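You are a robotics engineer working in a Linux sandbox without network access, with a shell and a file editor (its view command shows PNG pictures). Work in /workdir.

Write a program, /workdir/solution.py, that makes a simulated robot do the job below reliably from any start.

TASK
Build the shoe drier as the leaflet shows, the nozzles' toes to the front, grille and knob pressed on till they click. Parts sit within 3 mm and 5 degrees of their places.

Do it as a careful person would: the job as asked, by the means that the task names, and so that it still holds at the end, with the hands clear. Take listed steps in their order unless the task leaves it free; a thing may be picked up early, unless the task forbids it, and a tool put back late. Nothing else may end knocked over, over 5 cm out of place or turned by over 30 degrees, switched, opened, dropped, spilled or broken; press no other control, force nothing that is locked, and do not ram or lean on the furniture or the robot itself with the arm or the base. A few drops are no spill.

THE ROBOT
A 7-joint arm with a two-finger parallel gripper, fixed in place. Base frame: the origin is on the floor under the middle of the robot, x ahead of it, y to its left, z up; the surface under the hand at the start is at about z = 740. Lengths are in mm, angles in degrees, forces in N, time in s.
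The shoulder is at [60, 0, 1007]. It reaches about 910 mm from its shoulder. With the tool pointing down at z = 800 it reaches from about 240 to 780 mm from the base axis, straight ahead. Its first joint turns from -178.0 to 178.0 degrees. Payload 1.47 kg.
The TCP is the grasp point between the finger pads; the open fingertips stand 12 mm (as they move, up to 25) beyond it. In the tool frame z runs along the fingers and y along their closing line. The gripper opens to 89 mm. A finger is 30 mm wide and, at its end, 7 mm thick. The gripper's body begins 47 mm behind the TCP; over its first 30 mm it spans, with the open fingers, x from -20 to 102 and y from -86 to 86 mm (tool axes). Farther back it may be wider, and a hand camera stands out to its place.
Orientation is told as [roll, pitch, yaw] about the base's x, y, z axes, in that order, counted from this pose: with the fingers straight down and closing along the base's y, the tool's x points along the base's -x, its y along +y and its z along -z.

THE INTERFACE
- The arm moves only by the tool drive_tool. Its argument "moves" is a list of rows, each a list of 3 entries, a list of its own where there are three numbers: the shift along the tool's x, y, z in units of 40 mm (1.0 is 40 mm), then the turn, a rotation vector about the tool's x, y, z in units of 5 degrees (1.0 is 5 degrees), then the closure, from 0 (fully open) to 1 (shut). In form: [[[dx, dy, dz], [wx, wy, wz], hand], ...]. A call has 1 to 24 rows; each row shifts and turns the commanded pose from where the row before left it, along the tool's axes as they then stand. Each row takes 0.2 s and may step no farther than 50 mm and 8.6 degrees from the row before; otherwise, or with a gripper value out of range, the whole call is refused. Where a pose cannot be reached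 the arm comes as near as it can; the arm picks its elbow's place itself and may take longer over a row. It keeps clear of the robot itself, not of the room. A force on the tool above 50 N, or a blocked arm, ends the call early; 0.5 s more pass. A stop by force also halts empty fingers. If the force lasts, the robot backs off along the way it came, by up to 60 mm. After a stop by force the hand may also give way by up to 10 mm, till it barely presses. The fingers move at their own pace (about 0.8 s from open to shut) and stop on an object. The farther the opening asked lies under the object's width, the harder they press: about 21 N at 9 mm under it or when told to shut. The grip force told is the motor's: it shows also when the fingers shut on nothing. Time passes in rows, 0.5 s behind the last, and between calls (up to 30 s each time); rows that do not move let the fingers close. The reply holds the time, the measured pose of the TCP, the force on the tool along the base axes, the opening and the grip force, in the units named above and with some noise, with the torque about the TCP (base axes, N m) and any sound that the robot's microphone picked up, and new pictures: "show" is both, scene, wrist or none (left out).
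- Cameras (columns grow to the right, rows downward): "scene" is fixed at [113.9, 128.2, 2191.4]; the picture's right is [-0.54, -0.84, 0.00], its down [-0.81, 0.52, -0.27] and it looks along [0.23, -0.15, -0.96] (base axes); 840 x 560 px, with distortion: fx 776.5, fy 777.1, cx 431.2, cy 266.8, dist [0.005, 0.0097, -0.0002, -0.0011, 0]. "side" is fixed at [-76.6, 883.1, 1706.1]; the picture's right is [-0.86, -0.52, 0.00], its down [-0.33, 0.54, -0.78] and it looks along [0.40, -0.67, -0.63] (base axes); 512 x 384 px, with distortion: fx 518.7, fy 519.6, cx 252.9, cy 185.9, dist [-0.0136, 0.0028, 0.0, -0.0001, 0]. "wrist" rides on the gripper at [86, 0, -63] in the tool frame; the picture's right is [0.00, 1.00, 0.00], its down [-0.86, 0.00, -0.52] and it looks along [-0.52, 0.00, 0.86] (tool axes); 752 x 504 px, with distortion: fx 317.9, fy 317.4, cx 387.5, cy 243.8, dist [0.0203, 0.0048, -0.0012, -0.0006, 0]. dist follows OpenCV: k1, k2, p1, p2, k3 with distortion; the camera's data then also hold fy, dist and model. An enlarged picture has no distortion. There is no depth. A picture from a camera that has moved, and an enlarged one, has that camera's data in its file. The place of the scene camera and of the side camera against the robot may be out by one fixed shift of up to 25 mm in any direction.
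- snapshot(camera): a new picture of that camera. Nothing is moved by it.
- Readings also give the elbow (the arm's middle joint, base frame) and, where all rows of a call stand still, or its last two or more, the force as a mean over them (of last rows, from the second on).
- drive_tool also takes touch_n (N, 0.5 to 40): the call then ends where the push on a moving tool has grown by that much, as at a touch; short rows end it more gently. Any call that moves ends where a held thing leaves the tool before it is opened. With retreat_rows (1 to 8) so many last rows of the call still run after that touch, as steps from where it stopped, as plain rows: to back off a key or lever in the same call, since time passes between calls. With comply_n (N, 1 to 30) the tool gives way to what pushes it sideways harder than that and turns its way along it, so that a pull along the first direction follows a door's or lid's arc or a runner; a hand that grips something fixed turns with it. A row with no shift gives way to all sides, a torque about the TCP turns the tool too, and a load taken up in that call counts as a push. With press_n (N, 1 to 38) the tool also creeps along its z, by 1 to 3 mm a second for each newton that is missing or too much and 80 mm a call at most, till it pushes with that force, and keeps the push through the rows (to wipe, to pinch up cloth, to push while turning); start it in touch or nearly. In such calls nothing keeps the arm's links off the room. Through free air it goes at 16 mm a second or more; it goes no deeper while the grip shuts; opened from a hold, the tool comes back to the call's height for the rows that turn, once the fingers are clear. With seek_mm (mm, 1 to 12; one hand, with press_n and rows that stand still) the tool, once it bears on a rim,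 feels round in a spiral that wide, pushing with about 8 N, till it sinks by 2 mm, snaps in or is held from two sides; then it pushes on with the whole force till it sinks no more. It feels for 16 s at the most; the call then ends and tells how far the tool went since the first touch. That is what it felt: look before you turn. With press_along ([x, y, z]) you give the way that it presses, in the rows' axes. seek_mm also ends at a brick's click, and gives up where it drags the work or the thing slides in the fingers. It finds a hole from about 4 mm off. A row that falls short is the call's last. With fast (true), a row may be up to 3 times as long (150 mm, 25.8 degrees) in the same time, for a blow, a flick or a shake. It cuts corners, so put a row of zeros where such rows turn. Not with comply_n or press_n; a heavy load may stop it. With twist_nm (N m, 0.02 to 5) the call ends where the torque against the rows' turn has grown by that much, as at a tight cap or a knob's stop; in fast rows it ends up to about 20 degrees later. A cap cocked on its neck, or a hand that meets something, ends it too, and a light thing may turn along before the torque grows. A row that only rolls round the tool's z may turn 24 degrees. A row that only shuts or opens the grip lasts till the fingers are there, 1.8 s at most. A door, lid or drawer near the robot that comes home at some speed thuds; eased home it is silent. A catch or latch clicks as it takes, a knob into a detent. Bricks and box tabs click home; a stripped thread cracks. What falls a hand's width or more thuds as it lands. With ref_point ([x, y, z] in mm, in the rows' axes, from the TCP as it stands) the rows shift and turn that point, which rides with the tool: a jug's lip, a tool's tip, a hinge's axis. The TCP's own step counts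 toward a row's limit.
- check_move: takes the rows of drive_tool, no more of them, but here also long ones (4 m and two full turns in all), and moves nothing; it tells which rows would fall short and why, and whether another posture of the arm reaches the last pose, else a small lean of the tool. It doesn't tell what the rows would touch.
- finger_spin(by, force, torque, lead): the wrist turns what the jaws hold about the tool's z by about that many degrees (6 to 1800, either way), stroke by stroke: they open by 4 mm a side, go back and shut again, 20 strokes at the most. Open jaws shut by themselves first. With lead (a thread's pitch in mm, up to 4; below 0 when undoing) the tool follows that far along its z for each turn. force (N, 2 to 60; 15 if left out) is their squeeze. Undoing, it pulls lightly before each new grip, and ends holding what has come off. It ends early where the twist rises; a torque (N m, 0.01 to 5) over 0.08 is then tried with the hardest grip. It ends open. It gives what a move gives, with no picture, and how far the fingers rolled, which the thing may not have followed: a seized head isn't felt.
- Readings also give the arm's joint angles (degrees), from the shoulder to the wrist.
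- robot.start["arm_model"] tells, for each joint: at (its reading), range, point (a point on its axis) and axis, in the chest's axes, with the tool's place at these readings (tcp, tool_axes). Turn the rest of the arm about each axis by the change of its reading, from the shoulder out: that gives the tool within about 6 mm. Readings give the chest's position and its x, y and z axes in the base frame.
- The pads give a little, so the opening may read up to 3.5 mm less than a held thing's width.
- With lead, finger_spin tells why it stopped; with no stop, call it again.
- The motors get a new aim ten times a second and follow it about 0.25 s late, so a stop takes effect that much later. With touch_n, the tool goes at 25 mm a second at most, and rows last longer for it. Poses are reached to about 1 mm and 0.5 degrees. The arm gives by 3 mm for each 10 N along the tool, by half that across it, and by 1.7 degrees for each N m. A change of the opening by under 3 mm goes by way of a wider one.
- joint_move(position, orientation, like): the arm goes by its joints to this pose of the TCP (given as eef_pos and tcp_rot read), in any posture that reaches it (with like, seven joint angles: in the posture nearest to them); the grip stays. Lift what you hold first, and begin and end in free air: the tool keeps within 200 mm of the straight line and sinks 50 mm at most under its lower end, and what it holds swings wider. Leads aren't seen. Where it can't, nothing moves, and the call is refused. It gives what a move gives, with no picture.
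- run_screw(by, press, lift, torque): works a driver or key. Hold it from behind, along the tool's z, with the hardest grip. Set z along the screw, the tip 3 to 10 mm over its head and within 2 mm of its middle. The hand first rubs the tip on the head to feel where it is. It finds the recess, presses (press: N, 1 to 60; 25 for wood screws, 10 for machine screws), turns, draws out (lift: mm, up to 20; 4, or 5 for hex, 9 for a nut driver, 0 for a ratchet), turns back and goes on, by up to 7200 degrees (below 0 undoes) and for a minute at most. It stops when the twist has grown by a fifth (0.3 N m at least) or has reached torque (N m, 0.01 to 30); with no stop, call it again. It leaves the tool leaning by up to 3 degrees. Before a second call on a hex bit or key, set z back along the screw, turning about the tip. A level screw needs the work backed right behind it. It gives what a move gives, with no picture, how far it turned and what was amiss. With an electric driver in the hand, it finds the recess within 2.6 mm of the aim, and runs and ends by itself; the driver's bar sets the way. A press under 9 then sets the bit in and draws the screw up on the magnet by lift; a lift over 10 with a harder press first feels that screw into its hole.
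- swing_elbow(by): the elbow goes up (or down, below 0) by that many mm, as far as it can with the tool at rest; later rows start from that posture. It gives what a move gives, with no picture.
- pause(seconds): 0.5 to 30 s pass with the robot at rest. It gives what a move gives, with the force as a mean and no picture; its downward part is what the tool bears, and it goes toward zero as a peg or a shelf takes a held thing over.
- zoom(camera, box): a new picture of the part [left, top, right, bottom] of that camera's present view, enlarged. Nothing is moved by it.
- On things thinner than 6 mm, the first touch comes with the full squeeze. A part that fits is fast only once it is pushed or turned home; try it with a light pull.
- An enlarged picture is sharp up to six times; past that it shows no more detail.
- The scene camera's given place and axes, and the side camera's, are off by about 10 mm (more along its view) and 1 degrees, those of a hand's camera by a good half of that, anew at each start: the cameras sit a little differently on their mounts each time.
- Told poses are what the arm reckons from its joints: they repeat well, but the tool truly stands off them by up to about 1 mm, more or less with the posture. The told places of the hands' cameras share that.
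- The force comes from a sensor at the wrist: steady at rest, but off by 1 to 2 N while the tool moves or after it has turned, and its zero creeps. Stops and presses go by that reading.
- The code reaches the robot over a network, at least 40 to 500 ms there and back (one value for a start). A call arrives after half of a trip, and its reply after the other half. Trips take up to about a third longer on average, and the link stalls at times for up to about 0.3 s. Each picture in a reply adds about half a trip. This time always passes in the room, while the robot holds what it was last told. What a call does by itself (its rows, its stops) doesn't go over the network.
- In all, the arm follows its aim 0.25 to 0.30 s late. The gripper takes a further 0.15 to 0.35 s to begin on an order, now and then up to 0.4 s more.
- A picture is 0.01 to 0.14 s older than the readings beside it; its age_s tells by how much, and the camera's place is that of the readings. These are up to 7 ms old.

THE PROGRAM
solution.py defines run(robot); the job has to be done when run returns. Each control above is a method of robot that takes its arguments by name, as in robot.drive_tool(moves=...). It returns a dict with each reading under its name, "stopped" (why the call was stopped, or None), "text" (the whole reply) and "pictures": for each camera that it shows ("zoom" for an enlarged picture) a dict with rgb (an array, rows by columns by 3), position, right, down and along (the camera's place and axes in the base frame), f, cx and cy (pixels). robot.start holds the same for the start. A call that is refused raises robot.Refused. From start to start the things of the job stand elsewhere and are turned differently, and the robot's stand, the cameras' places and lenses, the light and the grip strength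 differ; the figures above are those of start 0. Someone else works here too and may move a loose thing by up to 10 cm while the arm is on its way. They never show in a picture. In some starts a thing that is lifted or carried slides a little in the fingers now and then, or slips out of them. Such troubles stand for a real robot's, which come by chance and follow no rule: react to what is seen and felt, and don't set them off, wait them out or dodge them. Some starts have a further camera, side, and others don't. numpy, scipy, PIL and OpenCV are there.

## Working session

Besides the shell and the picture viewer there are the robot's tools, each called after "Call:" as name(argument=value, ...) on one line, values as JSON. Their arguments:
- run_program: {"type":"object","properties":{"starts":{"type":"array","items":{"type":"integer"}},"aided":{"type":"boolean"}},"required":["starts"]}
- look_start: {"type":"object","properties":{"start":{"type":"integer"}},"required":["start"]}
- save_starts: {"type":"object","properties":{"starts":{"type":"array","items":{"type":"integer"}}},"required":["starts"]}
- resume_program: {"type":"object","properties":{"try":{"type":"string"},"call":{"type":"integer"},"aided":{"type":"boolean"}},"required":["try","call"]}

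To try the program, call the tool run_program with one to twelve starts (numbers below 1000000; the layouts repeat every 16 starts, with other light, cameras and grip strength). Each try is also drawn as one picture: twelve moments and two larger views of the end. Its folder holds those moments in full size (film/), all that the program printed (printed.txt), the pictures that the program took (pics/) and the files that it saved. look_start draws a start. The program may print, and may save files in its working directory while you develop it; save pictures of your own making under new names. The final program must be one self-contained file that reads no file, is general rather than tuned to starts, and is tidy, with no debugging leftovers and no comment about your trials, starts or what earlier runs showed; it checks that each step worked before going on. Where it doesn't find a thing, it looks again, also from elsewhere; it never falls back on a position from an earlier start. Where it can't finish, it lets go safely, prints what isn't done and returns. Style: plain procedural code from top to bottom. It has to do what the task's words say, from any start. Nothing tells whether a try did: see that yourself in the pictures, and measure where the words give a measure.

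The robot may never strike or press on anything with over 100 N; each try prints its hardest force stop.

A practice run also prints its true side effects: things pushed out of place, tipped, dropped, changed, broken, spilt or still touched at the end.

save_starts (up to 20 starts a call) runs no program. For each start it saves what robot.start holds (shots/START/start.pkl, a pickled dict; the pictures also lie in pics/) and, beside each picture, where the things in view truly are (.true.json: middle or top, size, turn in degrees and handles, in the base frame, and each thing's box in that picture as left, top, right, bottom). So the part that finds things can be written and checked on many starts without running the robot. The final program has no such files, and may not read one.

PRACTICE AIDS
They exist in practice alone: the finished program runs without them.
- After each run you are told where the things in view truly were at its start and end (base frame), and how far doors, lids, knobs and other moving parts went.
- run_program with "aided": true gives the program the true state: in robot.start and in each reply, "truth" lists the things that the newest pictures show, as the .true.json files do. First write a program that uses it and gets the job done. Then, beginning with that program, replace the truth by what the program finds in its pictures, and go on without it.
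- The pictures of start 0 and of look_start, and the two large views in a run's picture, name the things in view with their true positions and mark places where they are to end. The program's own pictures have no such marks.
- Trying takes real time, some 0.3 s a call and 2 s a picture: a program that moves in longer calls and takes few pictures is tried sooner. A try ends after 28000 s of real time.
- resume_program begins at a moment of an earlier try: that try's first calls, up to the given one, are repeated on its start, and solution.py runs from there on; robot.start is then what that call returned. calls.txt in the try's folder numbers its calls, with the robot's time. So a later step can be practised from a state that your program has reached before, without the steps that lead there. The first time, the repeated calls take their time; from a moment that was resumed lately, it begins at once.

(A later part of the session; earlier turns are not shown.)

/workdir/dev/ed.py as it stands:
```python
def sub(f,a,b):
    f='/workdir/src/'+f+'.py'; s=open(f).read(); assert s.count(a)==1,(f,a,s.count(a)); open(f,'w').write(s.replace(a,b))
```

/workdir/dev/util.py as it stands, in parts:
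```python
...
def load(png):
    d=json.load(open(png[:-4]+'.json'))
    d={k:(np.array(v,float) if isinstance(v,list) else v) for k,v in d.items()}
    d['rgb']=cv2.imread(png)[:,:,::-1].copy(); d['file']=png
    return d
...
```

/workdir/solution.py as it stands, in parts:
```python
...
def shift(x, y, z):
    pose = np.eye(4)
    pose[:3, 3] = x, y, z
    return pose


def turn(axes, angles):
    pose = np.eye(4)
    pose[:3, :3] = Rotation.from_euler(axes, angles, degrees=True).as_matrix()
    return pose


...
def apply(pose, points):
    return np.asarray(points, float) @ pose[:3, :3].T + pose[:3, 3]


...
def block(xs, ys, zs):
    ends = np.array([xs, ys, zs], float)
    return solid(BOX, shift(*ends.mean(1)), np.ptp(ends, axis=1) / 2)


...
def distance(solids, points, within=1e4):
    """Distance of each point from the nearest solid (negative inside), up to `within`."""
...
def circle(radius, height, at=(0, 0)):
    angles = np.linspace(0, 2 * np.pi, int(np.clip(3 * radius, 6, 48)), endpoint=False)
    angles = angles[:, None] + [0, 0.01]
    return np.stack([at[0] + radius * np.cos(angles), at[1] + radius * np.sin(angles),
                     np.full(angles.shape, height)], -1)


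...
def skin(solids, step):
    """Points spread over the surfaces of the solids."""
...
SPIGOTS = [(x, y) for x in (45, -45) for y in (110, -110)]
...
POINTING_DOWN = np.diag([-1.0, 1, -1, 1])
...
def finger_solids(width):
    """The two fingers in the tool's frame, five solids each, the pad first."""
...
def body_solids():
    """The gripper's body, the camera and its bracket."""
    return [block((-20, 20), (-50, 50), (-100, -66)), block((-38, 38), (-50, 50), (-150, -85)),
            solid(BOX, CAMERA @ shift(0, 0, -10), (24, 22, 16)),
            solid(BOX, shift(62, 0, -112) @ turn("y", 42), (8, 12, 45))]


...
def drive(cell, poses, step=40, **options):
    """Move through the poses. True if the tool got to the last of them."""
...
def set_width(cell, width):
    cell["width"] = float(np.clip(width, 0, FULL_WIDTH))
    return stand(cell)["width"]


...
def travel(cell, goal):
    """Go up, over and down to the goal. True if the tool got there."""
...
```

```bash
cd /workdir && sed -n 1320,1724p solution.py
```

```text
def review(cell, views):
    """Forget the loose parts that the views should show and don't. True if all are still there."""
    count = len(cell["parts"])
    for part in cell["parts"]:
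        kind, pose, others = part["kind"], part["pose"], obstacles(cell, [part])
        near = best_views(views, middle_of(kind, pose), others, 3)
        if part["place"] is None and edge_match(kind, pose, near, others)[1] > 45:
            if likeness(kind, pose, near, others) < 0.45 and fitted(kind, pose, near, others, 1.5)[0] < 0.42:
                forget(cell, part)
    return len(cell["parts"]) == count


def survey(cell):
    """Look over the bench for the parts that are not known, from elsewhere if some don't show."""
    set_width(cell, FULL_WIDTH)
    views = []
    for aside, height, least in ((0, 380, 0.5), (-100, 310, 0.45), (100, 310, 0.4)):
        views += bench_views(cell, aside, height)
        if not cell["parts"]:
            find_leaflet(cell, views)
        review(cell, views)
        find_parts(cell, views, least)
        if all_known(cell):
            return


def look_round(cell, point):
    """Bring what is known up to date: round a point first, over the whole bench if need be."""
    set_width(cell, FULL_WIDTH)
    views = views_round(cell, point, 90, 330)
    review(cell, views)
    find_in_seat(cell, views)
    if not all_known(cell):
        find_parts(cell, views)
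    if not all_known(cell):
        survey(cell)


def unspun(kind, pose, like):
    """The pose of a round part, turned about its axis to be nearest to another."""
    return pose if kind in PERIODS else moved_to(swing(like[:3, 2], pose[:3, 2]) @ like, pose[:3, 3])


def upended(kind, pose):
    return pose @ shift(0, 0, HEIGHTS[kind]) @ turn("x", 180)


def twins(kind, pose):
    """The poses in which a part looks the same as in this one."""
    pose = squared(kind, pose)
    ends = [pose, upended(kind, pose)] if kind in TWO_ENDED else [pose]
    return np.array([end @ turn("z", yaw) for end in ends for yaw in range(0, 360, PERIODS.get(kind, 15))])


def offset(part, goal):
    """How far a part is from a goal, in mm and in degrees."""
    kind, pose = part["kind"], part["pose"]
    return (norm(middle_of(kind, pose) - middle_of(kind, goal)),
            min(norm(spin_of(inv(twin) @ unspun(kind, pose, twin))) for twin in twins(kind, goal)))


def see_part(cell, part, earlier=()):
    """Measure a part from where the hand is, helped by earlier views. If it isn't there, it is forgotten."""
    kind, pose, others = part["kind"], part["pose"], obstacles(cell, [part])
    view = take_view(cell, middle_of(kind, pose), 75)
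    seen = fitted(kind, pose, [view, *earlier], others, 2)[1]
    seen = refine(kind, seen, [view], (1, 1, 0, 0, 0, 1), others=others)
    score = likeness(kind, seen, [view], others)
    part["pose"] = unspun(kind, seen, pose)
    if score < 0.5:
        forget(cell, part)
    return score >= 0.5


# Only the marks on one end tell the top of these parts from the foot. That share of them has to show.
MARK_SHARES = {"filter": 0.4, "grille": 0.72, "cartridge": 0.3, "knob": 0.5}


def right_way_round(cell, part):
    """Look at an end of a part for its marks. If they belie the part's pose, it is upended and False is given."""
    kind, believed, others = part["kind"], part["pose"], obstacles(cell, [part])
    if kind not in MARK_SHARES:
        return True
    marks = np.concatenate(MARKS[kind])
    marks = marks[marks[:, 0, 2] == marks[0, 0, 2]]
    for marked, plain in itertools.permutations([believed, upended(kind, believed)]):
        end = apply(marked, marks[:, 0].mean(0))
        outward = unit(end - middle_of(kind, marked))
        for view in look(cell, end, end + 280 * unit(outward + UP), 50) if outward[2] > -0.3 else []:
            (score, seen), (other_score, _) = (fitted(kind, pose, [view], others, 2) for pose in (marked, plain))
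            _, pixels, normals = in_sight(apply(seen, marks), view, view["fingers"] + others)
            if (max(score, other_score) > 0.5 and len(pixels) > len(marks) / 2
                    and angle_between(view["pose"][:3, 3] - end, outward) < 62):
                share = (edge_gaps(view, pixels, normals) < 0.8 * pixels_per_mm(view, end)).mean()
                part["pose"] = marked if share > MARK_SHARES[kind] else plain
                return part["pose"] is believed
    return True


# ---------------------------------------------------------------- taking a part

def holding(cell):
    return -6 < cell["reply"]["width"] - cell["span"] < 4


def let_go(cell):
    set_width(cell, max(cell["span"], cell["reply"]["width"]) + MARGIN)
    cell["held"] = None
    drive(cell, [backed(cell["tool"], LIFT)], step=15)


def pick(cell, way, views):
    """Look at the part from close by, take it and lift it. True if it is in the hand."""
    part, grasp, cell["span"] = way["part"], way["grasp"], way["width"]
    part["pose"], cell["width"] = squared(part["kind"], part["pose"]), min(cell["span"] + MARGIN, FULL_WIDTH)
    planned = part["pose"] @ grasp
    cell["failed"].append(planned)
    if not (travel(cell, backed(planned, LIFT)) and see_part(cell, part, views)):
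        return False
    goal = part["pose"] @ grasp
    if close(goal, planned, 5, 8):
        free = postures(cell, [goal, backed(goal, LIFT)], WRIST_REACH + 6)[1].all()
    else:
        free = np.isfinite(efforts(cell, skyline(cell, [part]), goal[None], np.array([cell["span"]]))[0])
    if not free:
        return False
    drive(cell, [backed(goal, LIFT - 15)], step=15)
    if not drive(cell, [goal], step=5, touch_n=6) and norm((goal - cell["tool"])[:3, 3]) > 2:
        drive(cell, [backed(goal, LIFT)], step=15)
        return False
    set_width(cell, cell["span"] - 12)
    stand(cell, 2)
    miss = inv(cell["tool"]) @ goal
    cell["held"] = part
    cell["grip"] = shift(miss[0, 3], 0, miss[2, 3]) @ turn("y", spin_of(miss)[1]) @ inv(grasp)
    if holding(cell) and drive(cell, [backed(cell["tool"], LIFT)], step=12) and holding(cell):
        cell["failed"].pop()
        return True
    let_go(cell)
    return False


def see_grip(cell):
    """Measure how the part sits between the pads. False if it doesn't show there."""
    kind, others, fits = cell["held"]["kind"], obstacles(cell), []
    view = take_view(cell, middle_of(kind, cell["tool"] @ cell["grip"]), 18 + norm(np.ptp(SKINS[kind], axis=0)) / 2)
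    tool = cell["tool"]
    for slide, swivel in ((0.2, 0), (1.5, 0), (5, 0), (10, 0), (6, -20), (6, 20), (6, -45), (6, 45)):
        spread = slide, 0.6, slide, 0.5, 2 * slide, 0.5
        fit = search(kind, tool @ turn("y", swivel) @ cell["grip"], [view], spread, tool, others)
        fit = refine(kind, fit, [view], spread, tool, others, (4, 3, 2))
        fits.append((likeness(kind, fit, [view], others) - 0.025 * np.sqrt(slide) - 0.002 * abs(swivel), fit))
        if len(fits) > 2 and ranked(fits)[0][0] > (0.8 if slide == 5 else 0.55):
            break
    score, fit = ranked(fits)[0]
    if score > 0.45:
        cell["grip"] = unspun(kind, inv(tool) @ fit, cell["grip"])
    return score > 0.45


# ---------------------------------------------------------------- leaving a part

# The opening with which the fingertips press on a part; they are shut for the others.
PRESS_WIDTHS = {"collar": 41, "air tube": 22, "riser": 22}


def see_seat(cell, place):
    """Where the seat is, as seen from the same place as the part that is to go there; or None."""
    view, held = take_view(cell), placed(cell["tool"] @ cell["grip"], SHAPES[cell["held"]["kind"]])
    goal = seat_pose(cell, place)
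    if SEATS[place]["kind"] in ("riser", "nozzle"):
        mouth = goal[:3, 3] + SEATS[place]["depth"] * UP
        under = min((part for part in cell["parts"] if part["place"] is not None),
                    key=lambda part: norm(apply(part["pose"], HEIGHTS[part["kind"]] * UP) - mouth))
        kind, pose, others = under["kind"], seat_pose(cell, under["place"]), obstacles(cell, [under]) + held
        # A tube has play; aiming between where it is and where it belongs keeps the stack straight.
        spread, weight = (1.5, 1.5, 0.3, 0.1, 0.1, 0), 0.6
    else:
        kind, pose, spread, weight = "base", cell["base"], (1.5, 1.5, 0.7, 0.15, 0.15, 0.4), 1
        others = held + [body for part in cell["parts"] if part is not cell["held"]
                         for body in placed(part["pose"], SHAPES[part["kind"]])]
    seen = refine(kind, search(kind, pose, [view], spread, others=others), [view], spread, others=others)
    share, count = edge_match(kind, seen, [view], others)
    # The less of it is in sight, the less this one look counts against what was known before.
    weight *= np.clip((share * count - 45) / 45, 0, 1)
    return between(goal, seen @ inv(pose) @ goal, weight) if share > 0.4 or count < 70 else None


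def best_tool(cell, goals):
    """The easiest tool pose that has the held part in one of the goal poses, or None."""
    maps, tools = skyline(cell, []), np.reshape(goals, (-1, 4, 4)) @ inv(cell["grip"])
    for allowance in (1, 3):
        cost = efforts(cell, maps, shift(0, 0, allowance) @ tools, np.full(len(tools), cell["span"]))
        if np.isfinite(cost).any():
            return tools[(cost - close(cell["tool"], tools, 90, 20)).argmin()]
    return None


def carry(cell, goals, height):
    """Bring the held part over one of the goal poses, and give that pose; or None."""
    for _ in range(3):
        tool = best_tool(cell, goals)
        if tool is None:
            return None
        goal, over = tool @ cell["grip"], shift(0, 0, height) @ tool
        arrived = drive(cell, [over], step=15) if close(cell["tool"], over, 40, 25) else travel(cell, over)
        if not (arrived and holding(cell) and see_grip(cell)):
            return None
        if close(tool, goal @ inv(cell["grip"]), 4, 5):
            return goal
    return None


def lower(cell, goal, depth):
    """Lower the held part to the goal till it bears. Gives how far above the goal it stopped."""
    tool = goal @ inv(cell["grip"])
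    if drive(cell, [shift(0, 0, depth + 12) @ tool, shift(0, 0, depth + 3) @ tool], step=5, touch_n=8):
        drive(cell, [shift(0, 0, -3.5) @ tool], step=1.6, touch_n=6)
    return height_over(cell, goal)


def height_over(cell, goal):
    return (cell["tool"] @ cell["grip"] - goal)[2, 3]


def put_down(cell, stations):
    """Leave the held part on the mat in one of these poses. True if it is seen to rest there."""
    part = cell["held"]
    goal = carry(cell, [twins(part["kind"], pose) for pose in stations], 35)
    if goal is None or lower(cell, goal, 3) > 6 or not holding(cell):
        return False
    part["pose"] = goal
    let_go(cell)
    return see_part(cell, part)


def press_home(cell, part, force):
    """Press on the top of a part, from the pose over it in which the hand is."""
    kind, start = part["kind"], cell["tool"]
    set_width(cell, PRESS_WIDTHS.get(kind, 0))
    tips = apply(start, skin(finger_solids(cell["width"]), 5))
    top = middle_of(kind, part["pose"]) + HEIGHTS[kind] / 2 * UP
    if kind == "nozzle":
        top = apply(part["pose"], (-17, 0, 58))
    tool = shift(*(top - tips[tips[:, 2] < tips[:, 2].min() + 3].mean(0))) @ start
    if drive(cell, [shift(0, 0, 6) @ tool], step=5, touch_n=6):
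        drive(cell, [shift(0, 0, -12) @ tool], step=1.2, touch_n=force)
    drive(cell, [shift(0, 0, 10) @ tool, start], step=8)
    set_width(cell, cell["span"] + MARGIN)


def insert(cell, place):
    """Guide the held part into its seat. Gives the seat's pose if the part went all the way in."""
    kind, depth = SEATS[place]["kind"], SEATS[place]["depth"]
    expected = seat_pose(cell, place)
    for attempt in range(3):
        goal = carry(cell, twins(kind, expected), depth + 35)
        seen = None if goal is None else see_seat(cell, place)
        if seen is None:
            return None
        goal, cell["clicked"] = seen @ inv(expected) @ goal, False
        if lower(cell, goal, depth) > 4 and attempt and holding(cell):
            stand(cell, 8, press_n=8, seek_mm=3, press_along=(-cell["tool"][2, :3]).tolist())
        if not holding(cell):
            return None
        if height_over(cell, goal) < (6 if kind in CLICKING else 3) or cell["clicked"]:
            return seen
        drive(cell, [shift(0, 0, depth + 35 - height_over(cell, goal)) @ cell["tool"]], step=8)
    return None


def fit_on(cell, place):
    """Put the held part on the drier. True if it is seen to sit there, and has clicked if it should."""
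    part, goal = cell["held"], insert(cell, place)
    if goal is None:
        return False
    part["pose"] = goal
    let_go(cell)
    for force in (8, 14, 22, None):
        if not see_part(cell, part):
            return False
        gap, angle = offset(part, goal)
        if gap < 3 and angle < 4 and (cell["clicked"] or part["kind"] not in CLICKING):
            part.update(place=place, pose=goal)
            return True
        if gap > 10 or angle > 20 or not force:
            return False
        press_home(cell, part, force)
        part["pose"] = goal


def free_hand(cell):
    """Set down whatever the hand still holds, and forget where that part was."""
    part = cell["held"]
    if part and holding(cell):
        drive(cell, [shift(0, 0, 15) @ cell["tool"]], step=10)
        for stance in ("standing", "lying"):
            if cell["held"] and holding(cell):
                put_down(cell, way_stations(cell, part, stance))
    if cell["held"] and holding(cell):
        # How it sits in the fingers is not known, so the mat is found by touch.
        for spot in free_spots(cell, part):
            tool = moved_to(turn("z", heading(spot) + 180) @ POINTING_DOWN, spot + 20 * UP)
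            if travel(cell, shift(0, 0, 110) @ tool):
                drive(cell, [tool], step=4, touch_n=4)
                break
    if cell["held"]:
        let_go(cell)
        forget(cell, part)


# ---------------------------------------------------------------- the job

def new_cell(robot):
    """All that is known of the robot and the bench. The base's pose is added once it has been found."""
    chest = shift(*robot.start["chest position"])
    chest[:3, :3] = Rotation.from_matrix(np.transpose(robot.start["chest axes"])).as_matrix()
    cell = {
        "robot": robot, "arm": robot.start["arm_model"], "chest": chest,
        "width": FULL_WIDTH,        # the opening that the fingers were last told
        "bias": np.zeros(3),        # added to the tool's readings
        "mount": np.eye(4),         # the hand camera's true pose against its told one
        "white": np.ones(3),        # the colour of the light
        "leaflet": shift(150, 0, -10) @ turn("y", -58),     # kept clear of until it has been measured
        "parts": [],                # each with its kind, its pose and the number of its seat, once it is in one
        "held": None,               # the part in the hand; "grip" is its pose there and "span" its width
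        "failed": [],               # tool poses of grasps that came to nothing
        "clicked": False,
    }
    note(cell, robot.start)
    return cell


def advance(cell, place, looked_round):
    """Make one move toward filling a seat. True if the move came off."""
    kind, goal = SEATS[place]["kind"], seat_pose(cell, place)
    loose = [part for part in cell["parts"] if part["kind"] == kind and part["place"] is None]
    way = best_plan(cell, loose, goal)
    if way is None:
        for part in loose:
            forget(cell, part)
        look_round(cell, (loose[0]["pose"] if loose else goal)[:3, 3])
        return False
    part = way["part"]
    middle, cell["width"] = middle_of(part["kind"], part["pose"]), FULL_WIDTH
    if not right_way_round(cell, part):
        return True
    views = look(cell, middle, middle + 320 * UP)
    done = (looked_round or review(cell, views)) and pick(cell, way, views) and see_grip(cell)
    if done:
        done = put_down(cell, way["stations"]) if way["stations"] else fit_on(cell, place)
    if not done:
        free_hand(cell)
        look_round(cell, np.append(cell["tool"][:2, 3], cell["base"][2, 3]))
    return done


def inspect(cell):
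    """Look at the drier from three sides for parts that have left it, and for nozzles that sit awry."""
    set_width(cell, FULL_WIDTH)
    views = views_round(cell, apply(cell["base"], (0, 0, 110)), 170, 300, 190)
    for part in cell["parts"]:
        kind, others = part["kind"], obstacles(cell, [part])
        if part["place"] is None:
            continue
        goal = seat_pose(cell, part["place"])
        if edge_match(kind, goal, views, others)[1] > 45:
            score, part["pose"] = fitted(kind, goal, views, others, 1.5)
            gap, angle = offset(part, goal)
            if score < 0.3:
                forget(cell, part)
            elif kind == "nozzle" and (gap > 3 or angle > 4.5):
                part["place"] = None


def build(cell):
    """Fill the seats in the leaflet's order, for as long as that gets on."""
    moves, failures = np.zeros((2, len(SEATS)))
    survey(cell)
    done = True
    while empty_seats(cell):
        place = empty_seats(cell)[0]
        if moves[place] > 14 or failures[place] > 7:
            return
        moves[place] += 1
        done = advance(cell, place, looked_round=not done)
        failures[place] += not done
        if not empty_seats(cell) or not done and failures[place] == 3:
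            inspect(cell)


def run(robot):
    """Build the drier, take the hand clear and say what is left undone."""
    cell = new_cell(robot)
    if not any(find_base(cell) and calibrate(cell) for _ in range(2)):
        print("Not done: the drier's base was not found, so nothing is built.")
        return
    try:
        build(cell)
    except robot.Refused as refusal:
        print("The robot refused a move:", refusal)
        free_hand(cell)
    drive(cell, [raised(cell, cell["tool"], cell["base"][2, 3] + 330)[0]])
    left = [SEATS[place]["kind"] for place in empty_seats(cell)]
    print("Not done, still to be fitted: " + ", ".join(left) if left else "The shoe drier is built.")
```

```bash
cd /workdir && ls runs | tail -22 && d=$(ls -d runs/023_* | head -1) && echo $d && ls $d && wc -l $d/calls.txt && head -5 $d/calls.txt | cut -c1-200 && grep -n "air tube\|riser" $d/printed.txt | cut -c1-170 | sed -n 1,70p
```

```text
023_start75
023_start78
023_start79
023_start80
023_start82
024_start1000
024_start1001
024_start1002
024_start1003
024_start1004
024_start1005
024_start1006
024_start1007
024_start1008
024_start1009
024_start1010
024_start1011
025_start1002
026_start1003
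027_start1010
028_start1010
029_start1000
runs/023_start53
c002.pkl
c006.pkl
c010.pkl
c014.pkl
c018.pkl
c022.pkl
c026.pkl
c031.pkl
c035.pkl
c040.pkl
c044.pkl
c048.pkl
c052.pkl
c056.pkl
c060.pkl
c064.pkl
c068.pkl
c073.pkl
c077.pkl
c081.pkl
c087.pkl
c091.pkl
c092.pkl
c097.pkl
c101.pkl
c105.pkl
c109.pkl
c115.pkl
c119.pkl
c120.pkl
c125.pkl
c129.pkl
c133.pkl
c137.pkl
c143.pkl
c147.pkl
c148.pkl
c153.pkl
c157.pkl
c161.pkl
c165.pkl
c171.pkl
c176.pkl
c178.pkl
c180.pkl
c181.pkl
c186.pkl
c190.pkl
c194.pkl
c198.pkl
c204.pkl
c208.pkl
c209.pkl
c214.pkl
c219.pkl
c223.pkl
c229.pkl
c233.pkl
c234.pkl
c239.pkl
c244.pkl
c248.pkl
c254.pkl
c259.pkl
c260.pkl
c265.pkl
c269.pkl
c273.pkl
c279.pkl
c283.pkl
c284.pkl
c289.pkl
c293.pkl
c297.pkl
c303.pkl
c308.pkl
c309.pkl
c314.pkl
c319.pkl
c323.pkl
c329.pkl
c333.pkl
c334.pkl
c339.pkl
c343.pkl
c347.pkl
c353.pkl
c357.pkl
c358.pkl
c363.pkl
c368.pkl
c372.pkl
c378.pkl
c382.pkl
c383.pkl
c388.pkl
c392.pkl
c396.pkl
c402.pkl
c406.pkl
c407.pkl
c412.pkl
c416.pkl
c420.pkl
c426.pkl
c430.pkl
c431.pkl
c436.pkl
c440.pkl
c444.pkl
c450.pkl
c455.pkl
c456.pkl
c461.pkl
c465.pkl
c469.pkl
c475.pkl
c479.pkl
c480.pkl
c485.pkl
c489.pkl
c493.pkl
c499.pkl
c503.pkl
c504.pkl
c509.pkl
c513.pkl
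c517.pkl
c523.pkl
c527.pkl
c528.pkl
c533.pkl
c538.pkl
c542.pkl
c548.pkl
c552.pkl
c553.pkl
c558.pkl
c563.pkl
c568.pkl
c572.pkl
calls.txt
film
film.png
log.txt
pics
printed.txt
replies.txt
s001.jpg
s002.jpg
s003.jpg
s004.jpg
s005.jpg
s006.jpg
s007.jpg
s008.jpg
s009.jpg
s010.jpg
s011.jpg
s012.jpg
s013.jpg
s014.jpg
s015.jpg
s016.jpg
s017.jpg
s018.jpg
s019.jpg
s020.jpg
s021.jpg
s022.jpg
s023.jpg
s024.jpg
s025.jpg
s026.jpg
s027.jpg
s028.jpg
s029.jpg
s030.jpg
s031.jpg
s032.jpg
s033.jpg
s034.jpg
s035.jpg
s036.jpg
s037.jpg
s038.jpg
s039.jpg
s040.jpg
s041.jpg
s042.jpg
s043.jpg
s044.jpg
s045.jpg
s046.jpg
s047.jpg
s048.jpg
s049.jpg
s050.jpg
s051.jpg
s052.jpg
s053.jpg
s054.jpg
s055.jpg
s056.jpg
s057.jpg
s058.jpg
s059.jpg
s060.jpg
s061.jpg
s062.jpg
s063.jpg
s064.jpg
s065.jpg
s066.jpg
s067.jpg
s068.jpg
s069.jpg
s070.jpg
s071.jpg
s072.jpg
s073.jpg
s074.jpg
s075.jpg
s076.jpg
s077.jpg
s078.jpg
s079.jpg
s080.jpg
s081.jpg
s082.jpg
s083.jpg
s084.jpg
s085.jpg
s086.jpg
s087.jpg
s088.jpg
s089.jpg
s090.jpg
s091.jpg
s092.jpg
s093.jpg
s094.jpg
s095.jpg
s096.jpg
s097.jpg
s098.jpg
s099.jpg
s100.jpg
s101.jpg
s102.jpg
s103.jpg
s104.jpg
s105.jpg
solution.py
573 runs/023_start53/calls.txt
1 3.8 s joint_move
2 4.0 s zoom
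3 5.6 s drive_tool
4 7.6 s joint_move
5 8.6 s drive_tool
```

```bash
cd /workdir && cat dev/final.sh dev/build.sh dev/ed.py && cat dev/t6.py && ls dev | head -100
```

```text
#!/bin/sh
cd /workdir && cat src/[a-x]_*.py | grep -v '^ *trace(' > solution.py && python3 -c "import solution" && rm -rf __pycache__; wc -l solution.py; grep -n "trace\|shot(" solution.py; awk 'length > 116 {print FILENAME": "FNR": "length": "$0}' solution.py
#!/bin/sh
cd /workdir && cat src/[a-x]_*.py dev/tail.py > solution.py && python3 -c "import solution"
def sub(f,a,b):
    f='/workdir/src/'+f+'.py'; s=open(f).read(); assert s.count(a)==1,(f,a,s.count(a)); open(f,'w').write(s.replace(a,b))
from off import *
import off
off.trace=lambda *a: None
for s in map(int,sys.argv[1:]):
    cell=pickle.load(open(f'cell{s}.pkl','rb')); t0=time.time(); out=[]; cell['failed']=[]
    for i,st in enumerate(SEATS):
      for it in range(8):
        goal=cell['base']@st['pose']; P=[p for p in cell['parts'] if p['kind']==st['kind'] and p['place'] is None]
        w=best_plan(cell,P,goal)
        if w is None: out.append('FAIL'+st['kind']); P[0].update(pose=goal,place=i); break
        k=w['part']['kind']; g=w['grasp']
        out.append(('X' if len(w['stations'])>1 else '')+f"{k[:3]}:{w['cost']:.0f}"+(f"/p{angle_between(g[:3,2],-UP):.0f}w{w['width']:.0f}" if g[2,2]>-.999 else ''))
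        if not w['stations']: w['part'].update(pose=goal,place=i); break
        cell.update(held=w['part'],grip=inv(w['grasp']),span=w['width'])
        t=best_tool(cell,[twins(k,p) for p in w['stations']]); cell['held']=None
        w['part'].update(pose=t@cell['grip']); out[-1]='>'+out[-1]
    print(s,round(time.time()-t0),' '.join(out),flush=True)
a.txt
b.txt
build.sh
cal.pkl
cal2.pkl
cell0.pkl
cell1.pkl
cell10.pkl
cell11.pkl
cell12.pkl
cell13.pkl
cell14.pkl
cell15.pkl
cell2.pkl
cell3.pkl
cell4.pkl
cell5.pkl
cell6.pkl
cell7.pkl
cell8.pkl
cell9.pkl
cell_ud.pkl
d1.txt
d2.txt
drops
e1.py
e2.py
e3.py
ed.py
exp_holds.py
final.sh
final_024.py
lg.sh
lint.py
m1.py
m2.py
m3.py
m4.py
m5.py
m6.py
m7.py
m8.py
m9.py
meas.py
mo.py
mont.py
o1.png
o2.png
o_cartridge.png
o_knob.png
o_nozzle.png
o_riser.png
off.py
rep.py
resume.py
slides.py
sum.sh
t1.py
t10.py
t11.py
t12.py
t13.py
t14.py
t15.py
t16.py
t17.py
t18.py
t19.py
t2.py
t20.py
t21.py
t22.py
t23.py
t24.py
t25.py
t26.py
t27.py
t28.py
t29.py
t3.py
t30.py
t31.py
t32.py
t33.py
t34.py
t35.py
t36.py
t37.py
t38.py
t39.py
t4.py
t40.py
t41.py
t42.py
t43.py
t5.py
t6.py
t7.py
t8.py
t9.py
```

```bash
cd /workdir && cat dev/resume.py dev/tail.py | head -120; grep -n "fitted\|seated\|plan" runs/023_start53/log.txt | cut -c1-140 | sed -n 1,50p; sed -n 425,440p runs/023_start53/calls.txt
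```

```text
# python dev/resume.py RUN call [python statement to fix up cell]
import sys, base64, json, glob, os
run,n=sys.argv[1],int(sys.argv[2]); os.system('sh /workdir/dev/build.sh')
b=base64.b64encode(open(f'/workdir/runs/{run}/c{n:03d}.pkl','rb').read()).decode()
j=json.load(open(sorted(glob.glob(f'/workdir/runs/{run}/pics/*_wrist.json'))[0]))
open('/workdir/solution.py','a').write(f'''
import base64
def run(robot):
    spy = _Spy(robot); spy.start = {{"pictures": {{"wrist": {{"rgb": np.zeros((504, 752, 3)), "f": {j.get("f",j.get("fx"))}, "cx": {j["cx"]}, "cy": {j["cy"]}}}}}}}
    cell = _S["cell"] = _pickle.loads(base64.b64decode("{b}")); cell["robot"] = spy
    {sys.argv[3] if len(sys.argv)>3 else "pass"}
    global survey
    _survey = survey
    def survey(cell):
        global survey
        survey = _survey
    stand(cell); build(cell); print(empty_seats(cell))
''')


# ---- development aids
import pickle as _pickle, time as _time
np.set_printoptions(precision=2, suppress=True, linewidth=200)
_S = {"n": 0, "calls": 0, "t": 0}
def _fmt(a):
    if isinstance(a, (float, np.floating)): return f"{a:.2f}"
    if isinstance(a, (list, tuple)): return "[" + " ".join(_fmt(x) for x in a) + "]"
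    return str(a)
def trace(*a):
    s = f"{_S['calls']:3d} {_S['t']:6.1f} " + " ".join(_fmt(x) for x in a)
    open("log.txt", "a").write(s + "\n")
def shot(view, items, others=()):
    im = np.clip(view['image'][:, :, ::-1], 0, 255).astype(np.uint8).copy()
    for kind, pose in items:
        _, px, n = visible_edges(kind, pose, view, list(view['fingers']) + list(others))
        for p, g in zip(px, edge_gaps(view, px, n)):
            cv2.circle(im, tuple(np.round(p * 16).astype(int).tolist()), 16, (0, 255, 0) if g < 1.6 else (0, 0, 255), -1, cv2.LINE_AA, 4)
    _S["n"] += 1
    name = f"s{_S['n']:03d}.jpg"; cv2.imwrite(name, im)
    return name
class _Spy:
    def __init__(self, robot): self._r = robot; self.start = robot.start; self.Refused = robot.Refused
    def __getattr__(self, name):
        f = getattr(self._r, name)
        def call(**k):
            r = f(**k); _S["calls"] += 1; _S["t"] = r.get("time", _S["t"])
            o = {a: b for a, b in k.items() if a != "moves"}
            open("replies.txt", "a").write(f"--- {_S['calls']} {name} rows={len(k.get('moves', []))} {o}\n{r['text']}\n")
            if r.get("stopped") and "as much as was asked" not in r["stopped"]: trace("STOPPED", r["stopped"])
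            extra = [l for l in r["text"].splitlines() if "sound" in l.lower() or "heard" in l.lower()]
            if extra: trace("SOUND", extra)
            if name == "zoom" and "cell" in _S:
                _pickle.dump({a: b for a, b in _S["cell"].items() if a != "robot"}, open(f"c{_S['calls']:03d}.pkl", "wb"))
            return r
        return call
_run, _new_cell = run, new_cell
def new_cell(robot):
    _S["cell"] = _new_cell(robot); return _S["cell"]
def run(robot):
    _run(_Spy(robot)); trace("END cpu", _time.process_time())
425 686.0 s drive_tool
426 686.3 s zoom
427 688.2 s drive_tool
428 690.8 s joint_move
429 692.6 s drive_tool
430 692.9 s zoom
431 693.5 s zoom
432 696.0 s drive_tool
433 699.6 s drive_tool
434 701.0 s drive_tool
435 703.1 s drive_tool
436 703.3 s zoom
437 706.5 s drive_tool
438 708.5 s joint_move
439 709.5 s drive_tool
440 709.7 s zoom
```

```bash
cd /workdir && sed -n 1,200p runs/023_start53/log.txt | cut -c1-150 | awk '$1>=380 && $1<=470'; python - <<'E'
import pickle,numpy as np
np.set_printoptions(precision=1,suppress=True)
for n in (412,436,461):
    c=pickle.load(open(f'/workdir/runs/023_start53/c{n}.pkl','rb'))
    print(n,c['base'][:3],[ (p['kind'],p['place']) for p in c['parts'] if p['place'] is None or p['place']>8])
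for p in c['parts']:
    if p['place'] is None: print(p['kind'],(np.linalg.inv(c['base'])@p['pose'])[:3,3])
E
```

```text
382  616.5 grip air tube [0.86 0.84 0.81] [ 0.08  0.06 -0.01] [-0.02  0.05  0.11] s065.jpg
383  616.5 seat base 0.95 132 [0.7  0.8  0.04] [ 0.04 -0.06 -0.09] s066.jpg
385  624.3 lowered [ 0.8   0.61 -0.75] [-0.20 0.00 0.30] True
388  627.5 see air tube 0.93 [ 0.75  0.48 -0.  ] 0.00 s067.jpg
388  627.5 LEFT 11 0.89 0.00
388  627.5 PLAN 12 air tube [534.11 139.89 750.36] 0.16 0.00 36.00 0
396  638.9 see air tube 0.79 [-0.62  0.67 -0.  ] 0.00 s068.jpg
400  646.2 closed 34.80 36.00 [ 0.63 -0.17  0.48] [-0.1 -0.   0. ] [0.00 0.00 0.50] 27.80
402  648.2 grip air tube [0.91 0.89 0.86] [-0.29  0.09  0.33] [-0.67 -0.06 -0.03] s069.jpg
406  654.2 grip air tube [0.86 0.84 0.81] [-0.09 -0.66 -0.29] [ 0.59 -0.01 -0.41] s070.jpg
407  654.2 seat base 0.85 62 [-0.68  0.58  0.24] [ 0.   -0.03 -0.11] s071.jpg
409  661.6 lowered [ 0.04 -0.39 -0.42] [0.00 -0.10 0.50] True
412  665.0 see air tube 0.95 [ 0.16 -0.3  -0.  ] 0.00 s072.jpg
412  665.0 LEFT 12 0.35 0.00
412  665.0 PLAN 13 riser [ 574.1  -308.77  750.36] 0.00 0.00 36.00 0
420  676.2 see riser 1.00 [ 1.42 -0.56 -0.  ] 0.00 s073.jpg
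424  683.9 closed 35.60 36.00 [ 0.26 -0.26 -0.39] [-0.2  0.   0.1] [0.10 0.00 0.50] 27.70
426  686.0 grip riser [0.97 0.95 0.92] [-0.28 -0.19  0.19] [-0.54 -0.1  -0.44] s074.jpg
430  692.6 grip riser [0.90 0.89 0.86] [-0.1  -0.09 -0.01] [ 0.07 -0.06 -0.07] s075.jpg
431  692.6 seat air tube 0.85 149 [1.89 0.23 0.09] [-0.01 -0.04  0.  ] s076.jpg
433  699.6 lowered [ 0.36 -0.41 -0.21] [-1.00 0.00 3.60] False
436  703.1 see riser 0.99 [ 0.57  0.06 -0.  ] 0.00 s077.jpg
436  703.1 LEFT 13 0.58 0.00
436  703.1 PLAN 14 riser [ 643.2  -375.45  740.36] 0.00 0.00 36.00 0
444  715.1 see riser 0.99 [ 0.86 -0.9  -0.  ] 0.00 s078.jpg
448  722.5 closed 36.00 36.00 [-0.29 -0.92  0.58] [ 0.5 -0.2  0.3] [0.30 -0.20 0.10] 27.40
450  724.8 grip riser [0.95 0.93 0.90] [-0.17 -0.89  0.04] [ 0.46 -0.07 -0.33] s079.jpg
455  731.5 grip riser [0.88 0.87 0.84] [ 0.17 -0.05 -0.03] [0.03 0.09 0.39] s080.jpg
456  731.5 seat air tube 0.90 153 [-0.22 -0.07 -0.  ] [-0.05 -0.04 -0.  ] s081.jpg
458  738.7 lowered [ 0.76 -0.36 -0.3 ] [-0.60 0.30 3.20] False
461  742.3 see riser 0.99 [ 0.79 -0.49 -0.  ] 0.00 s082.jpg
461  742.3 LEFT 14 0.93 0.00
461  742.3 PLAN 15 nozzle [ 476.54 -275.47  750.36] 0.10 0.00 36 0
469  753.7 see nozzle 0.95 [-0.18  0.62 -0.  ] 0.00 s083.jpg
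412 [[  1.   -0.    0.  501.5]
 [  0.    1.    0.  -50.2]
 [  0.    0.    1.  750.4]] [('riser', None), ('riser', None), ('air tube', 10), ('air tube', None), ('air tube', 11), ('air tube', 9), ('nozzle', None), ('nozzle', None), ('nozzle', None), ('nozzle', None)]
436 [[  1.   -0.    0.  501.5]
 [  0.    1.    0.  -50.2]
 [  0.    0.    1.  750.4]] [('riser', None), ('riser', None), ('air tube', 10), ('air tube', 12), ('air tube', 11), ('air tube', 9), ('nozzle', None), ('nozzle', None), ('nozzle', None), ('nozzle', None)]
461 [[  1.   -0.    0.  501.5]
 [  0.    1.    0.  -50.2]
 [  0.    0.    1.  750.4]] [('riser', None), ('riser', 13), ('air tube', 10), ('air tube', 12), ('air tube', 11), ('air tube', 9), ('nozzle', None), ('nozzle', None), ('nozzle', None), ('nozzle', None)]
riser [  44.9 -110.   123. ]
nozzle [ -26.1 -225.2    0. ]
nozzle [ -27.4 -334.9    0. ]
nozzle [-142.9 -335.1    0. ]
nozzle [-140.9 -225.4    0. ]
```

```bash
cd /workdir && python dev/resume.py 023_start53 412 && cat >> solution.py <<'E'

def build(cell):
    B = cell["base"]
    def at(dx, d, behind, flip=0):
        return B @ shift(-45 + dx, 128 + d, 138 - behind) @ turn("z", 180 + flip) @ POINTING_DOWN
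    set_width(cell, 33)
    print(travel(cell, at(0, 60, -60)))
    for w in (33, 48, 66, 89):
        drive(cell, [at(0, w / 2 + 15, -40)], step=15)
        set_width(cell, w)
        fs = finger_solids(w) + body_solids()
        for d in np.arange(w / 2 + 15, 96, 5):
            drive(cell, [at(0, d, 0)], step=15)
            ok = drive(cell, [at(0, d, 85)], step=2, touch_n=4)
            q = apply(inv(cell["tool"]) @ B, (-45, 128, 138))
            zs = np.arange(0, 120, 0.5)
            hit = distance(fs, np.stack([0 * zs, d + 0 * zs, -zs], 1)) < 0
            print(f"w {w} d {d:.1f} y {abs(q[1]):.1f} behind {-q[2]:.1f} model {zs[hit.argmax()] if hit.any() else -1} free {ok} F {cell['reply']['force']}")
            drive(cell, [at(0, d, 0)], step=15)
    drive(cell, [at(0, 90, -80)], step=15)
E
```

```text
(no output)
```

Call:
resume_program(try="023_start53", call=412)

```text
start 53: the program ran to its end; ended at 1119 s after 164 calls; force stops 0; side effects: none; picture: runs/030_start53/film.png
truly, at the start (base frame, mm): drip collar middle [338.0, 409.0, 748.0], turned 131.0 degrees; air tube middle [524.0, 348.0, 792.0], turned 67.0 degrees; nozzle middle [350.0, -275.0, 784.0], turned -90.0 degrees; drip collar middle [336.0, 234.0, 758.0], turned 110.0 degrees; air tube middle [607.0, 297.0, 792.0], turned 83.0 degrees; nozzle middle [350.0, -385.0, 784.0], turned -90.0 degrees; drip collar middle [431.0, 364.0, 757.0], turned -131.0 degrees; air tube middle [513.0, 254.0, 792.0], turned 178.0 degrees; riser tube middle [575.0, -309.0, 782.0], turned 24.0 degrees; nozzle middle [465.0, -275.0, 784.0], turned -90.0 degrees; drip collar middle [436.0, 196.0, 758.0], turned 32.0 degrees; air tube middle [534.0, 140.0, 792.0], turned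 -43.0 degrees; riser tube middle [644.0, -376.0, 772.0], turned 1.0 degrees; nozzle middle [465.0, -385.0, 784.0], turned -90.0 degrees; charcoal cartridge middle [285.0, 136.0, 772.0], turned 176.0 degrees; charcoal cartridge middle [540.0, -413.0, 772.0], turned 160.0 degrees
truly, at the end (base frame, mm): drip collar middle [547.0, 60.0, 803.0], turned 117.0 degrees; air tube middle [457.0, 60.0, 845.0], turned 53.0 degrees; nozzle middle [350.0, -275.0, 784.0], turned -90.0 degrees; drip collar middle [547.0, -160.0, 803.0], turned 35.0 degrees; air tube middle [547.0, -160.0, 845.0], turned 38.0 degrees; nozzle middle [350.0, -385.0, 784.0], turned -90.0 degrees; drip collar middle [457.0, -160.0, 803.0], turned 136.0 degrees; air tube middle [548.0, 60.0, 845.0], turned 148.0 degrees; riser tube middle [575.0, -309.0, 782.0], turned 24.0 degrees; nozzle middle [465.0, -275.0, 784.0], turned -90.0 degrees; drip collar middle [458.0, 60.0, 803.0], turned 17.0 degrees; air tube middle [457.0, -160.0, 845.0], turned -135.0 degrees; riser tube middle [644.0, -376.0, 772.0], turned 1.0 degrees; nozzle middle [465.0, -385.0, 784.0], turned -90.0 degrees; charcoal cartridge middle [466.0, -4.0, 817.0], turned 147.0 degrees; charcoal cartridge middle [466.0, -96.0, 817.0], turned -163.0 degrees
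e True F [0.0, 0.2, 0.0]
w 33 d 71.5 y 71.0 behind 87.4 model -1 free True F [0.1, -0.1, -0.2]
w 33 d 76.5 y 76.1 behind 86.2 model -1 free True F [0.0, -0.3, 0.3]
w 33 d 81.5 y 81.3 behind 86.0 model -1 free True F [0.1, -0.1, 0.1]
w 33 d 86.5 y 85.6 behind 85.5 model -1 free True F [-0.2, 0.0, 0.0]
w 33 d 91.5 y 91.9 behind 85.9 model -1 free True F [-0.2, 0.1, 0.0]
w 48 d 39.0 y 39.3 behind 19.1 model 15.0 free False F [0.0, 0.5, 0.7]
w 48 d 44.0 y 44.4 behind 24.3 model 27.0 free False F [0.0, 0.9, 1.0]
w 48 d 49.0 y 49.4 behind 29.1 model 27.0 free False F [-0.1, 0.0, 0.1]
w 48 d 54.0 y 53.8 behind 33.4 model 27.0 free False F [0.0, 0.2, 0.5]
w 48 d 59.0 y 59.2 behind 38.0 model -1 free False F [-0.2, 0.6, 1.0]
w 48 d 64.0 y 64.2 behind 41.6 model -1 free False F [0.0, 0.4, 0.5]
w 48 d 69.0 y 70.2 behind 46.5 model -1 free False F [0.1, 0.4, 0.6]
w 48 d 74.0 y 74.0 behind 86.0 model -1 free True F [0.0, 0.1, 0.0]
w 48 d 79.0 y 78.4 behind 86.2 model -1 free True F [-0.2, -0.1, 0.1]
w 48 d 84.0 y 84.0 behind 85.4 model -1 free True F [0.1, -0.2, 0.0]
w 48 d 89.0 y 88.8 behind 85.6 model -1 free True F [0.0, 0.1, 0.1]
w 48 d 94.0 y 94.3 behind 85.9 model -1 free True F [0.1, -0.1, 0.1]
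w 66 d 48.0 y 48.5 behind 22.1 model 18.5 free False F [0.0, 0.1, 0.1]
w 66 d 53.0 y 53.7 behind 27.5 model 30.5 free False F [-0.1, 0.3, 0.4]
w 66 d 58.0 y 59.0 behind 33.5 model 30.5 free False F [0.2, 0.7, 1.1]
w 66 d 63.0 y 63.7 behind 38.5 model 30.5 free False F [0.1, 0.8, 1.2]
w 66 d 68.0 y 69.2 behind 44.1 model -1 free False F [-0.2, 0.6, 0.8]
w 66 d 73.0 y 73.4 behind 49.1 model -1 free False F [0.1, 0.9, 1.0]
w 66 d 78.0 y 78.4 behind 85.8 model -1 free True F [0.0, 0.5, 0.3]
w 66 d 83.0 y 83.1 behind 85.5 model -1 free True F [0.0, -0.1, -0.2]
w 66 d 88.0 y 87.9 behind 86.4 model -1 free True F [0.2, -0.1, 0.0]
w 66 d 93.0 y 93.7 behind 86.5 model -1 free True F [0.0, -0.2, -0.1]
w 89 d 59.5 y 59.8 behind 30.1 model 26.0 free False F [-0.2, 0.4, 0.3]
w 89 d 64.5 y 64.5 behind 34.8 model 38.0 free False F [0.0, 0.4, 0.4]
w 89 d 69.5 y 70.2 behind 40.4 model 38.0 free False F [-0.1, 0.6, 0.6]
w 89 d 74.5 y 75.2 behind 46.7 model 38.0 free False F [0.1, 0.3, 0.5]
w 89 d 79.5 y 80.8 behind 58.5 model -1 free False F [0.0, 0.3, 0.1]
w 89 d 84.5 y 84.5 behind 64.3 model -1 free False F [-0.8, 0.3, 0.3]
w 89 d 89.5 y 89.7 behind 85.4 model -1 free True F [-0.1, 0.0, 0.1]
w 89 d 94.5 y 94.8 behind 86.1 model -1 free True F [0.0, 0.1, 0.0]
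[12, 13, 14, 15, 16, 17, 18]
```

```bash
cd /workdir && cp dev/final_024.py solution.py && head -16 runs/030_start53/printed.txt
```

```text
True
w 33 d 31.5 y 31.8 behind 16.6 model 13.5 free False F [0.1, 0.2, 0.3]
w 33 d 36.5 y 36.7 behind 22.4 model 25.5 free False F [0.4, 0.6, 1.2]
w 33 d 41.5 y 41.8 behind 27.9 model 25.5 free False F [0.3, 0.7, 1.1]
w 33 d 46.5 y 46.5 behind 31.6 model 25.5 free False F [0.2, 0.0, 0.6]
w 33 d 51.5 y 51.0 behind 34.3 model -1 free False F [-0.3, 0.3, 0.8]
w 33 d 56.5 y 56.4 behind 37.6 model -1 free False F [0.0, 0.6, 0.8]
w 33 d 61.5 y 62.2 behind 41.1 model -1 free False F [0.0, 0.3, 0.4]
w 33 d 66.5 y 66.2 behind 86.4 model -1 free True F [0.0, 0.2, 0.0]
w 33 d 71.5 y 71.0 behind 87.4 model -1 free True F [0.1, -0.1, -0.2]
w 33 d 76.5 y 76.1 behind 86.2 model -1 free True F [0.0, -0.3, 0.3]
w 33 d 81.5 y 81.3 behind 86.0 model -1 free True F [0.1, -0.1, 0.1]
w 33 d 86.5 y 85.6 behind 85.5 model -1 free True F [-0.2, 0.0, 0.0]
w 33 d 91.5 y 91.9 behind 85.9 model -1 free True F [-0.2, 0.1, 0.0]
w 48 d 39.0 y 39.3 behind 19.1 model 15.0 free False F [0.0, 0.5, 0.7]
w 48 d 44.0 y 44.4 behind 24.3 model 27.0 free False F [0.0, 0.9, 1.0]
```

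```bash
cd /workdir/dev && python - <<'E'
from ed import sub
sub('b_model','five solids each','six solids each')
sub('b_model','''              block((-15, 15), (y + 10, y + 34), (tip - 69, tip - 50)),
''','''              block((-15, 15), (y + 10, y + 30), (tip - 69, tip - 47)),
              block((-15, 15), (y + 20, 0.73 * y + 54), (tip - 80, tip - 58)),
''')
sub('f_plan','skin(shut[::5] + wide[::5], 5), skin(wide[1:5] + wide[6:] + body_solids(), 9)','skin(shut[::6] + wide[::6], 5), skin(wide[1:6] + wide[7:] + body_solids(), 9)')
E
cd /workdir && grep -n "finger_solids\|\"fingers\"" src/*.py | cut -c1-170; python dev/resume.py 023_start53 412 && cat >> solution.py <<'E'

def build(cell):
    B = cell["base"]
    def at(dx, d, behind, yaw):
        return B @ shift(-45 - dx, 128 + d, 138 - behind) @ turn("z", yaw) @ POINTING_DOWN
    rims = apply(B, np.concatenate([circle(17.5, 138, a)[:, 0] for a in SPIGOTS]))
    set_width(cell, 48)
    fs = finger_solids(48) + body_solids()
    for yaw, ds in ((90, (26, 40, 55, 70, 85, 100, 110, 120)), (-90, (26, 40))):
        print(travel(cell, at(0, 60, -60, yaw)), cell["tool"][:3, 0])
        for dx in (0, 35, 50, 65, 80):
            for d in ds:
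                deep = 64 if d < 39 else 105
                drive(cell, [at(dx, d, 5, yaw)], step=15)
                ok = drive(cell, [at(dx, d, deep, yaw)], step=2.5, touch_n=4)
                q = apply(inv(cell["tool"]) @ B, (-45, 110, 138))
                zs = np.arange(0, 130, 1.0)
                hit = np.array([distance(fs, apply(inv(at(dx, d, z, yaw)), rims)).min() < 0 for z in zs])
                print(f"tube at x {q[0]:.0f} y {q[1]:.0f} behind {-q[2]:.1f} model {zs[hit.argmax()] if hit.any() else -1} {'free' if ok else 'TOUCH'}")
                drive(cell, [at(dx, d, 5, yaw)], step=15)
        drive(cell, [at(0, 90, -80, yaw)], step=15)
E
```

```text
src/b_model.py:89:def finger_solids(width):
src/c_arm.py:137:    outline = skin(finger_solids(cell["width"]) + body_solids(), 14)
src/d_sight.py:89:            "fingers": placed(told @ inv(CAMERA), finger_solids(width)) + placed(pose, HOOD)}
src/d_sight.py:95:    outline = skin(finger_solids(FULL_WIDTH) + body_solids(), 20)
src/d_sight.py:172:    return [body for body in view["fingers"] + list(others) if distance([body], sight, size).min() < size]
src/e_find.py:84:        seen = in_picture(view, project(view, probes)) & ~hidden(view["fingers"] + others, probes, eye)
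src/e_find.py:179:        for outline in outlines + [skin([body], 30) for body in view["fingers"]]:
src/f_plan.py:54:    return [hold for hold in holds if distance(placed(hold[0], finger_solids(hold[1])), points, 1).min() > -2.5]
src/f_plan.py:115:        shut, wide = finger_solids(width), finger_solids(min(width + MARGIN, FULL_WIDTH))
src/g_act.py:107:            _, pixels, normals = in_sight(apply(seen, marks), view, view["fingers"] + others)
src/g_act.py:265:    tips = apply(start, skin(finger_solids(cell["width"]), 5))
```

Call:
resume_program(try="023_start53", call=412)

```text
start 53: the program ran to its end; ended at 1305 s after 200 calls; force stops 0; side effects: none; picture: runs/031_start53/film.png
truly, at the start (base frame, mm): drip collar middle [338.0, 409.0, 748.0], turned 131.0 degrees; air tube middle [524.0, 348.0, 792.0], turned 67.0 degrees; nozzle middle [350.0, -275.0, 784.0], turned -90.0 degrees; drip collar middle [336.0, 234.0, 758.0], turned 110.0 degrees; air tube middle [607.0, 297.0, 792.0], turned 83.0 degrees; nozzle middle [350.0, -385.0, 784.0], turned -90.0 degrees; drip collar middle [431.0, 364.0, 757.0], turned -131.0 degrees; air tube middle [513.0, 254.0, 792.0], turned 178.0 degrees; riser tube middle [575.0, -309.0, 782.0], turned 24.0 degrees; nozzle middle [465.0, -275.0, 784.0], turned -90.0 degrees; drip collar middle [436.0, 196.0, 758.0], turned 32.0 degrees; air tube middle [534.0, 140.0, 792.0], turned -43.0 degrees; riser tube middle [644.0, -376.0, 772.0], turned 1.0 degrees; nozzle middle [465.0, -385.0, 784.0], turned -90.0 degrees; charcoal cartridge middle [285.0, 136.0, 772.0], turned 176.0 degrees; charcoal cartridge middle [540.0, -413.0, 772.0], turned 160.0 degrees
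truly, at the end (base frame, mm): drip collar middle [547.0, 60.0, 803.0], turned 117.0 degrees; air tube middle [457.0, 60.0, 845.0], turned 48.0 degrees; nozzle middle [350.0, -275.0, 784.0], turned -90.0 degrees; drip collar middle [547.0, -160.0, 803.0], turned 35.0 degrees; air tube middle [547.0, -160.0, 845.0], turned 38.0 degrees; nozzle middle [350.0, -385.0, 784.0], turned -90.0 degrees; drip collar middle [457.0, -160.0, 803.0], turned 136.0 degrees; air tube middle [548.0, 60.0, 845.0], turned 148.0 degrees; riser tube middle [575.0, -309.0, 782.0], turned 24.0 degrees; nozzle middle [465.0, -275.0, 784.0], turned -90.0 degrees; drip collar middle [458.0, 60.0, 803.0], turned 17.0 degrees; air tube middle [457.0, -160.0, 845.0], turned -135.0 degrees; riser tube middle [644.0, -376.0, 772.0], turned 1.0 degrees; nozzle middle [465.0, -385.0, 784.0], turned -90.0 degrees; charcoal cartridge middle [466.0, -4.0, 817.0], turned 147.0 degrees; charcoal cartridge middle [466.0, -96.0, 817.0], turned -163.0 degrees
True [ 0.01 -1.   -0.01]
tube at x 44 y 0 behind 46.1 model 86.0 TOUCH
tube at x 57 y 1 behind 90.6 model 63.0 TOUCH
tube at x 73 y 1 behind 68.4 model 54.0 TOUCH
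tube at x 89 y 2 behind 74.5 model 47.0 TOUCH
tube at x 103 y 0 behind 70.9 model 48.0 TOUCH
tube at x 119 y -0 behind 77.5 model 47.0 TOUCH
tube at x 129 y 1 behind 103.9 model 62.0 free
tube at x 138 y 0 behind 103.4 model -1 free
tube at x 44 y -34 behind 46.3 model 86.0 TOUCH
tube at x 58 y -35 behind 103.6 model 66.0 free
tube at x 73 y -35 behind 105.2 model 57.0 free
tube at x 88 y -35 behind 103.5 model 48.0 free
tube at x 104 y -34 behind 105.7 model 48.0 free
tube at x 118 y -35 behind 105.1 model 53.0 free
tube at x 128 y -35 behind 105.4 model 70.0 free
tube at x 138 y -35 behind 104.9 model -1 free
tube at x 44 y -50 behind 65.0 model 86.0 free
tube at x 57 y -50 behind 105.7 model -1 free
tube at x 74 y -49 behind 102.9 model -1 free
tube at x 88 y -51 behind 104.9 model -1 free
tube at x 103 y -51 behind 102.6 model -1 free
tube at x 118 y -51 behind 106.6 model -1 free
tube at x 128 y -51 behind 105.1 model -1 free
tube at x 138 y -50 behind 104.4 model -1 free
tube at x 44 y -64 behind 65.1 model 86.0 free
tube at x 58 y -65 behind 105.4 model -1 free
tube at x 73 y -65 behind 104.2 model -1 free
tube at x 88 y -65 behind 105.2 model -1 free
tube at x 103 y -65 behind 103.4 model -1 free
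tube at x 118 y -65 behind 103.1 model -1 free
tube at x 129 y -64 behind 106.7 model -1 free
tube at x 139 y -64 behind 102.9 model -1 free
tube at x 45 y -80 behind 64.6 model -1 free
tube at x 58 y -80 behind 105.6 model -1 free
tube at x 73 y -80 behind 106.1 model -1 free
tube at x 88 y -79 behind 105.9 model -1 free
tube at x 103 y -80 behind 105.6 model -1 free
tube at x 118 y -80 behind 106.2 model -1 free
tube at x 127 y -80 behind 105.1 model -1 free
tube at x 138 y -80 behind 105.9 model -1 free
True [-0.  1. -0.]
tube at x -45 y -0 behind 63.4 model 86.0 free
tube at x -58 y -1 behind 81.2 model -1 TOUCH
tube at x -44 y 34 behind 65.3 model 86.0 free
tube at x -59 y 35 behind 104.6 model -1 free
tube at x -44 y 51 behind 63.0 model 86.0 free
tube at x -58 y 50 behind 105.0 model -1 free
tube at x -44 y 66 behind 64.6 model 86.0 free
tube at x -59 y 65 behind 105.1 model -1 free
tube at x -44 y 80 behind 64.6 model -1 free
tube at x -58 y 80 behind 103.4 model -1 free
[12, 13, 14, 15, 16, 17, 18]
```

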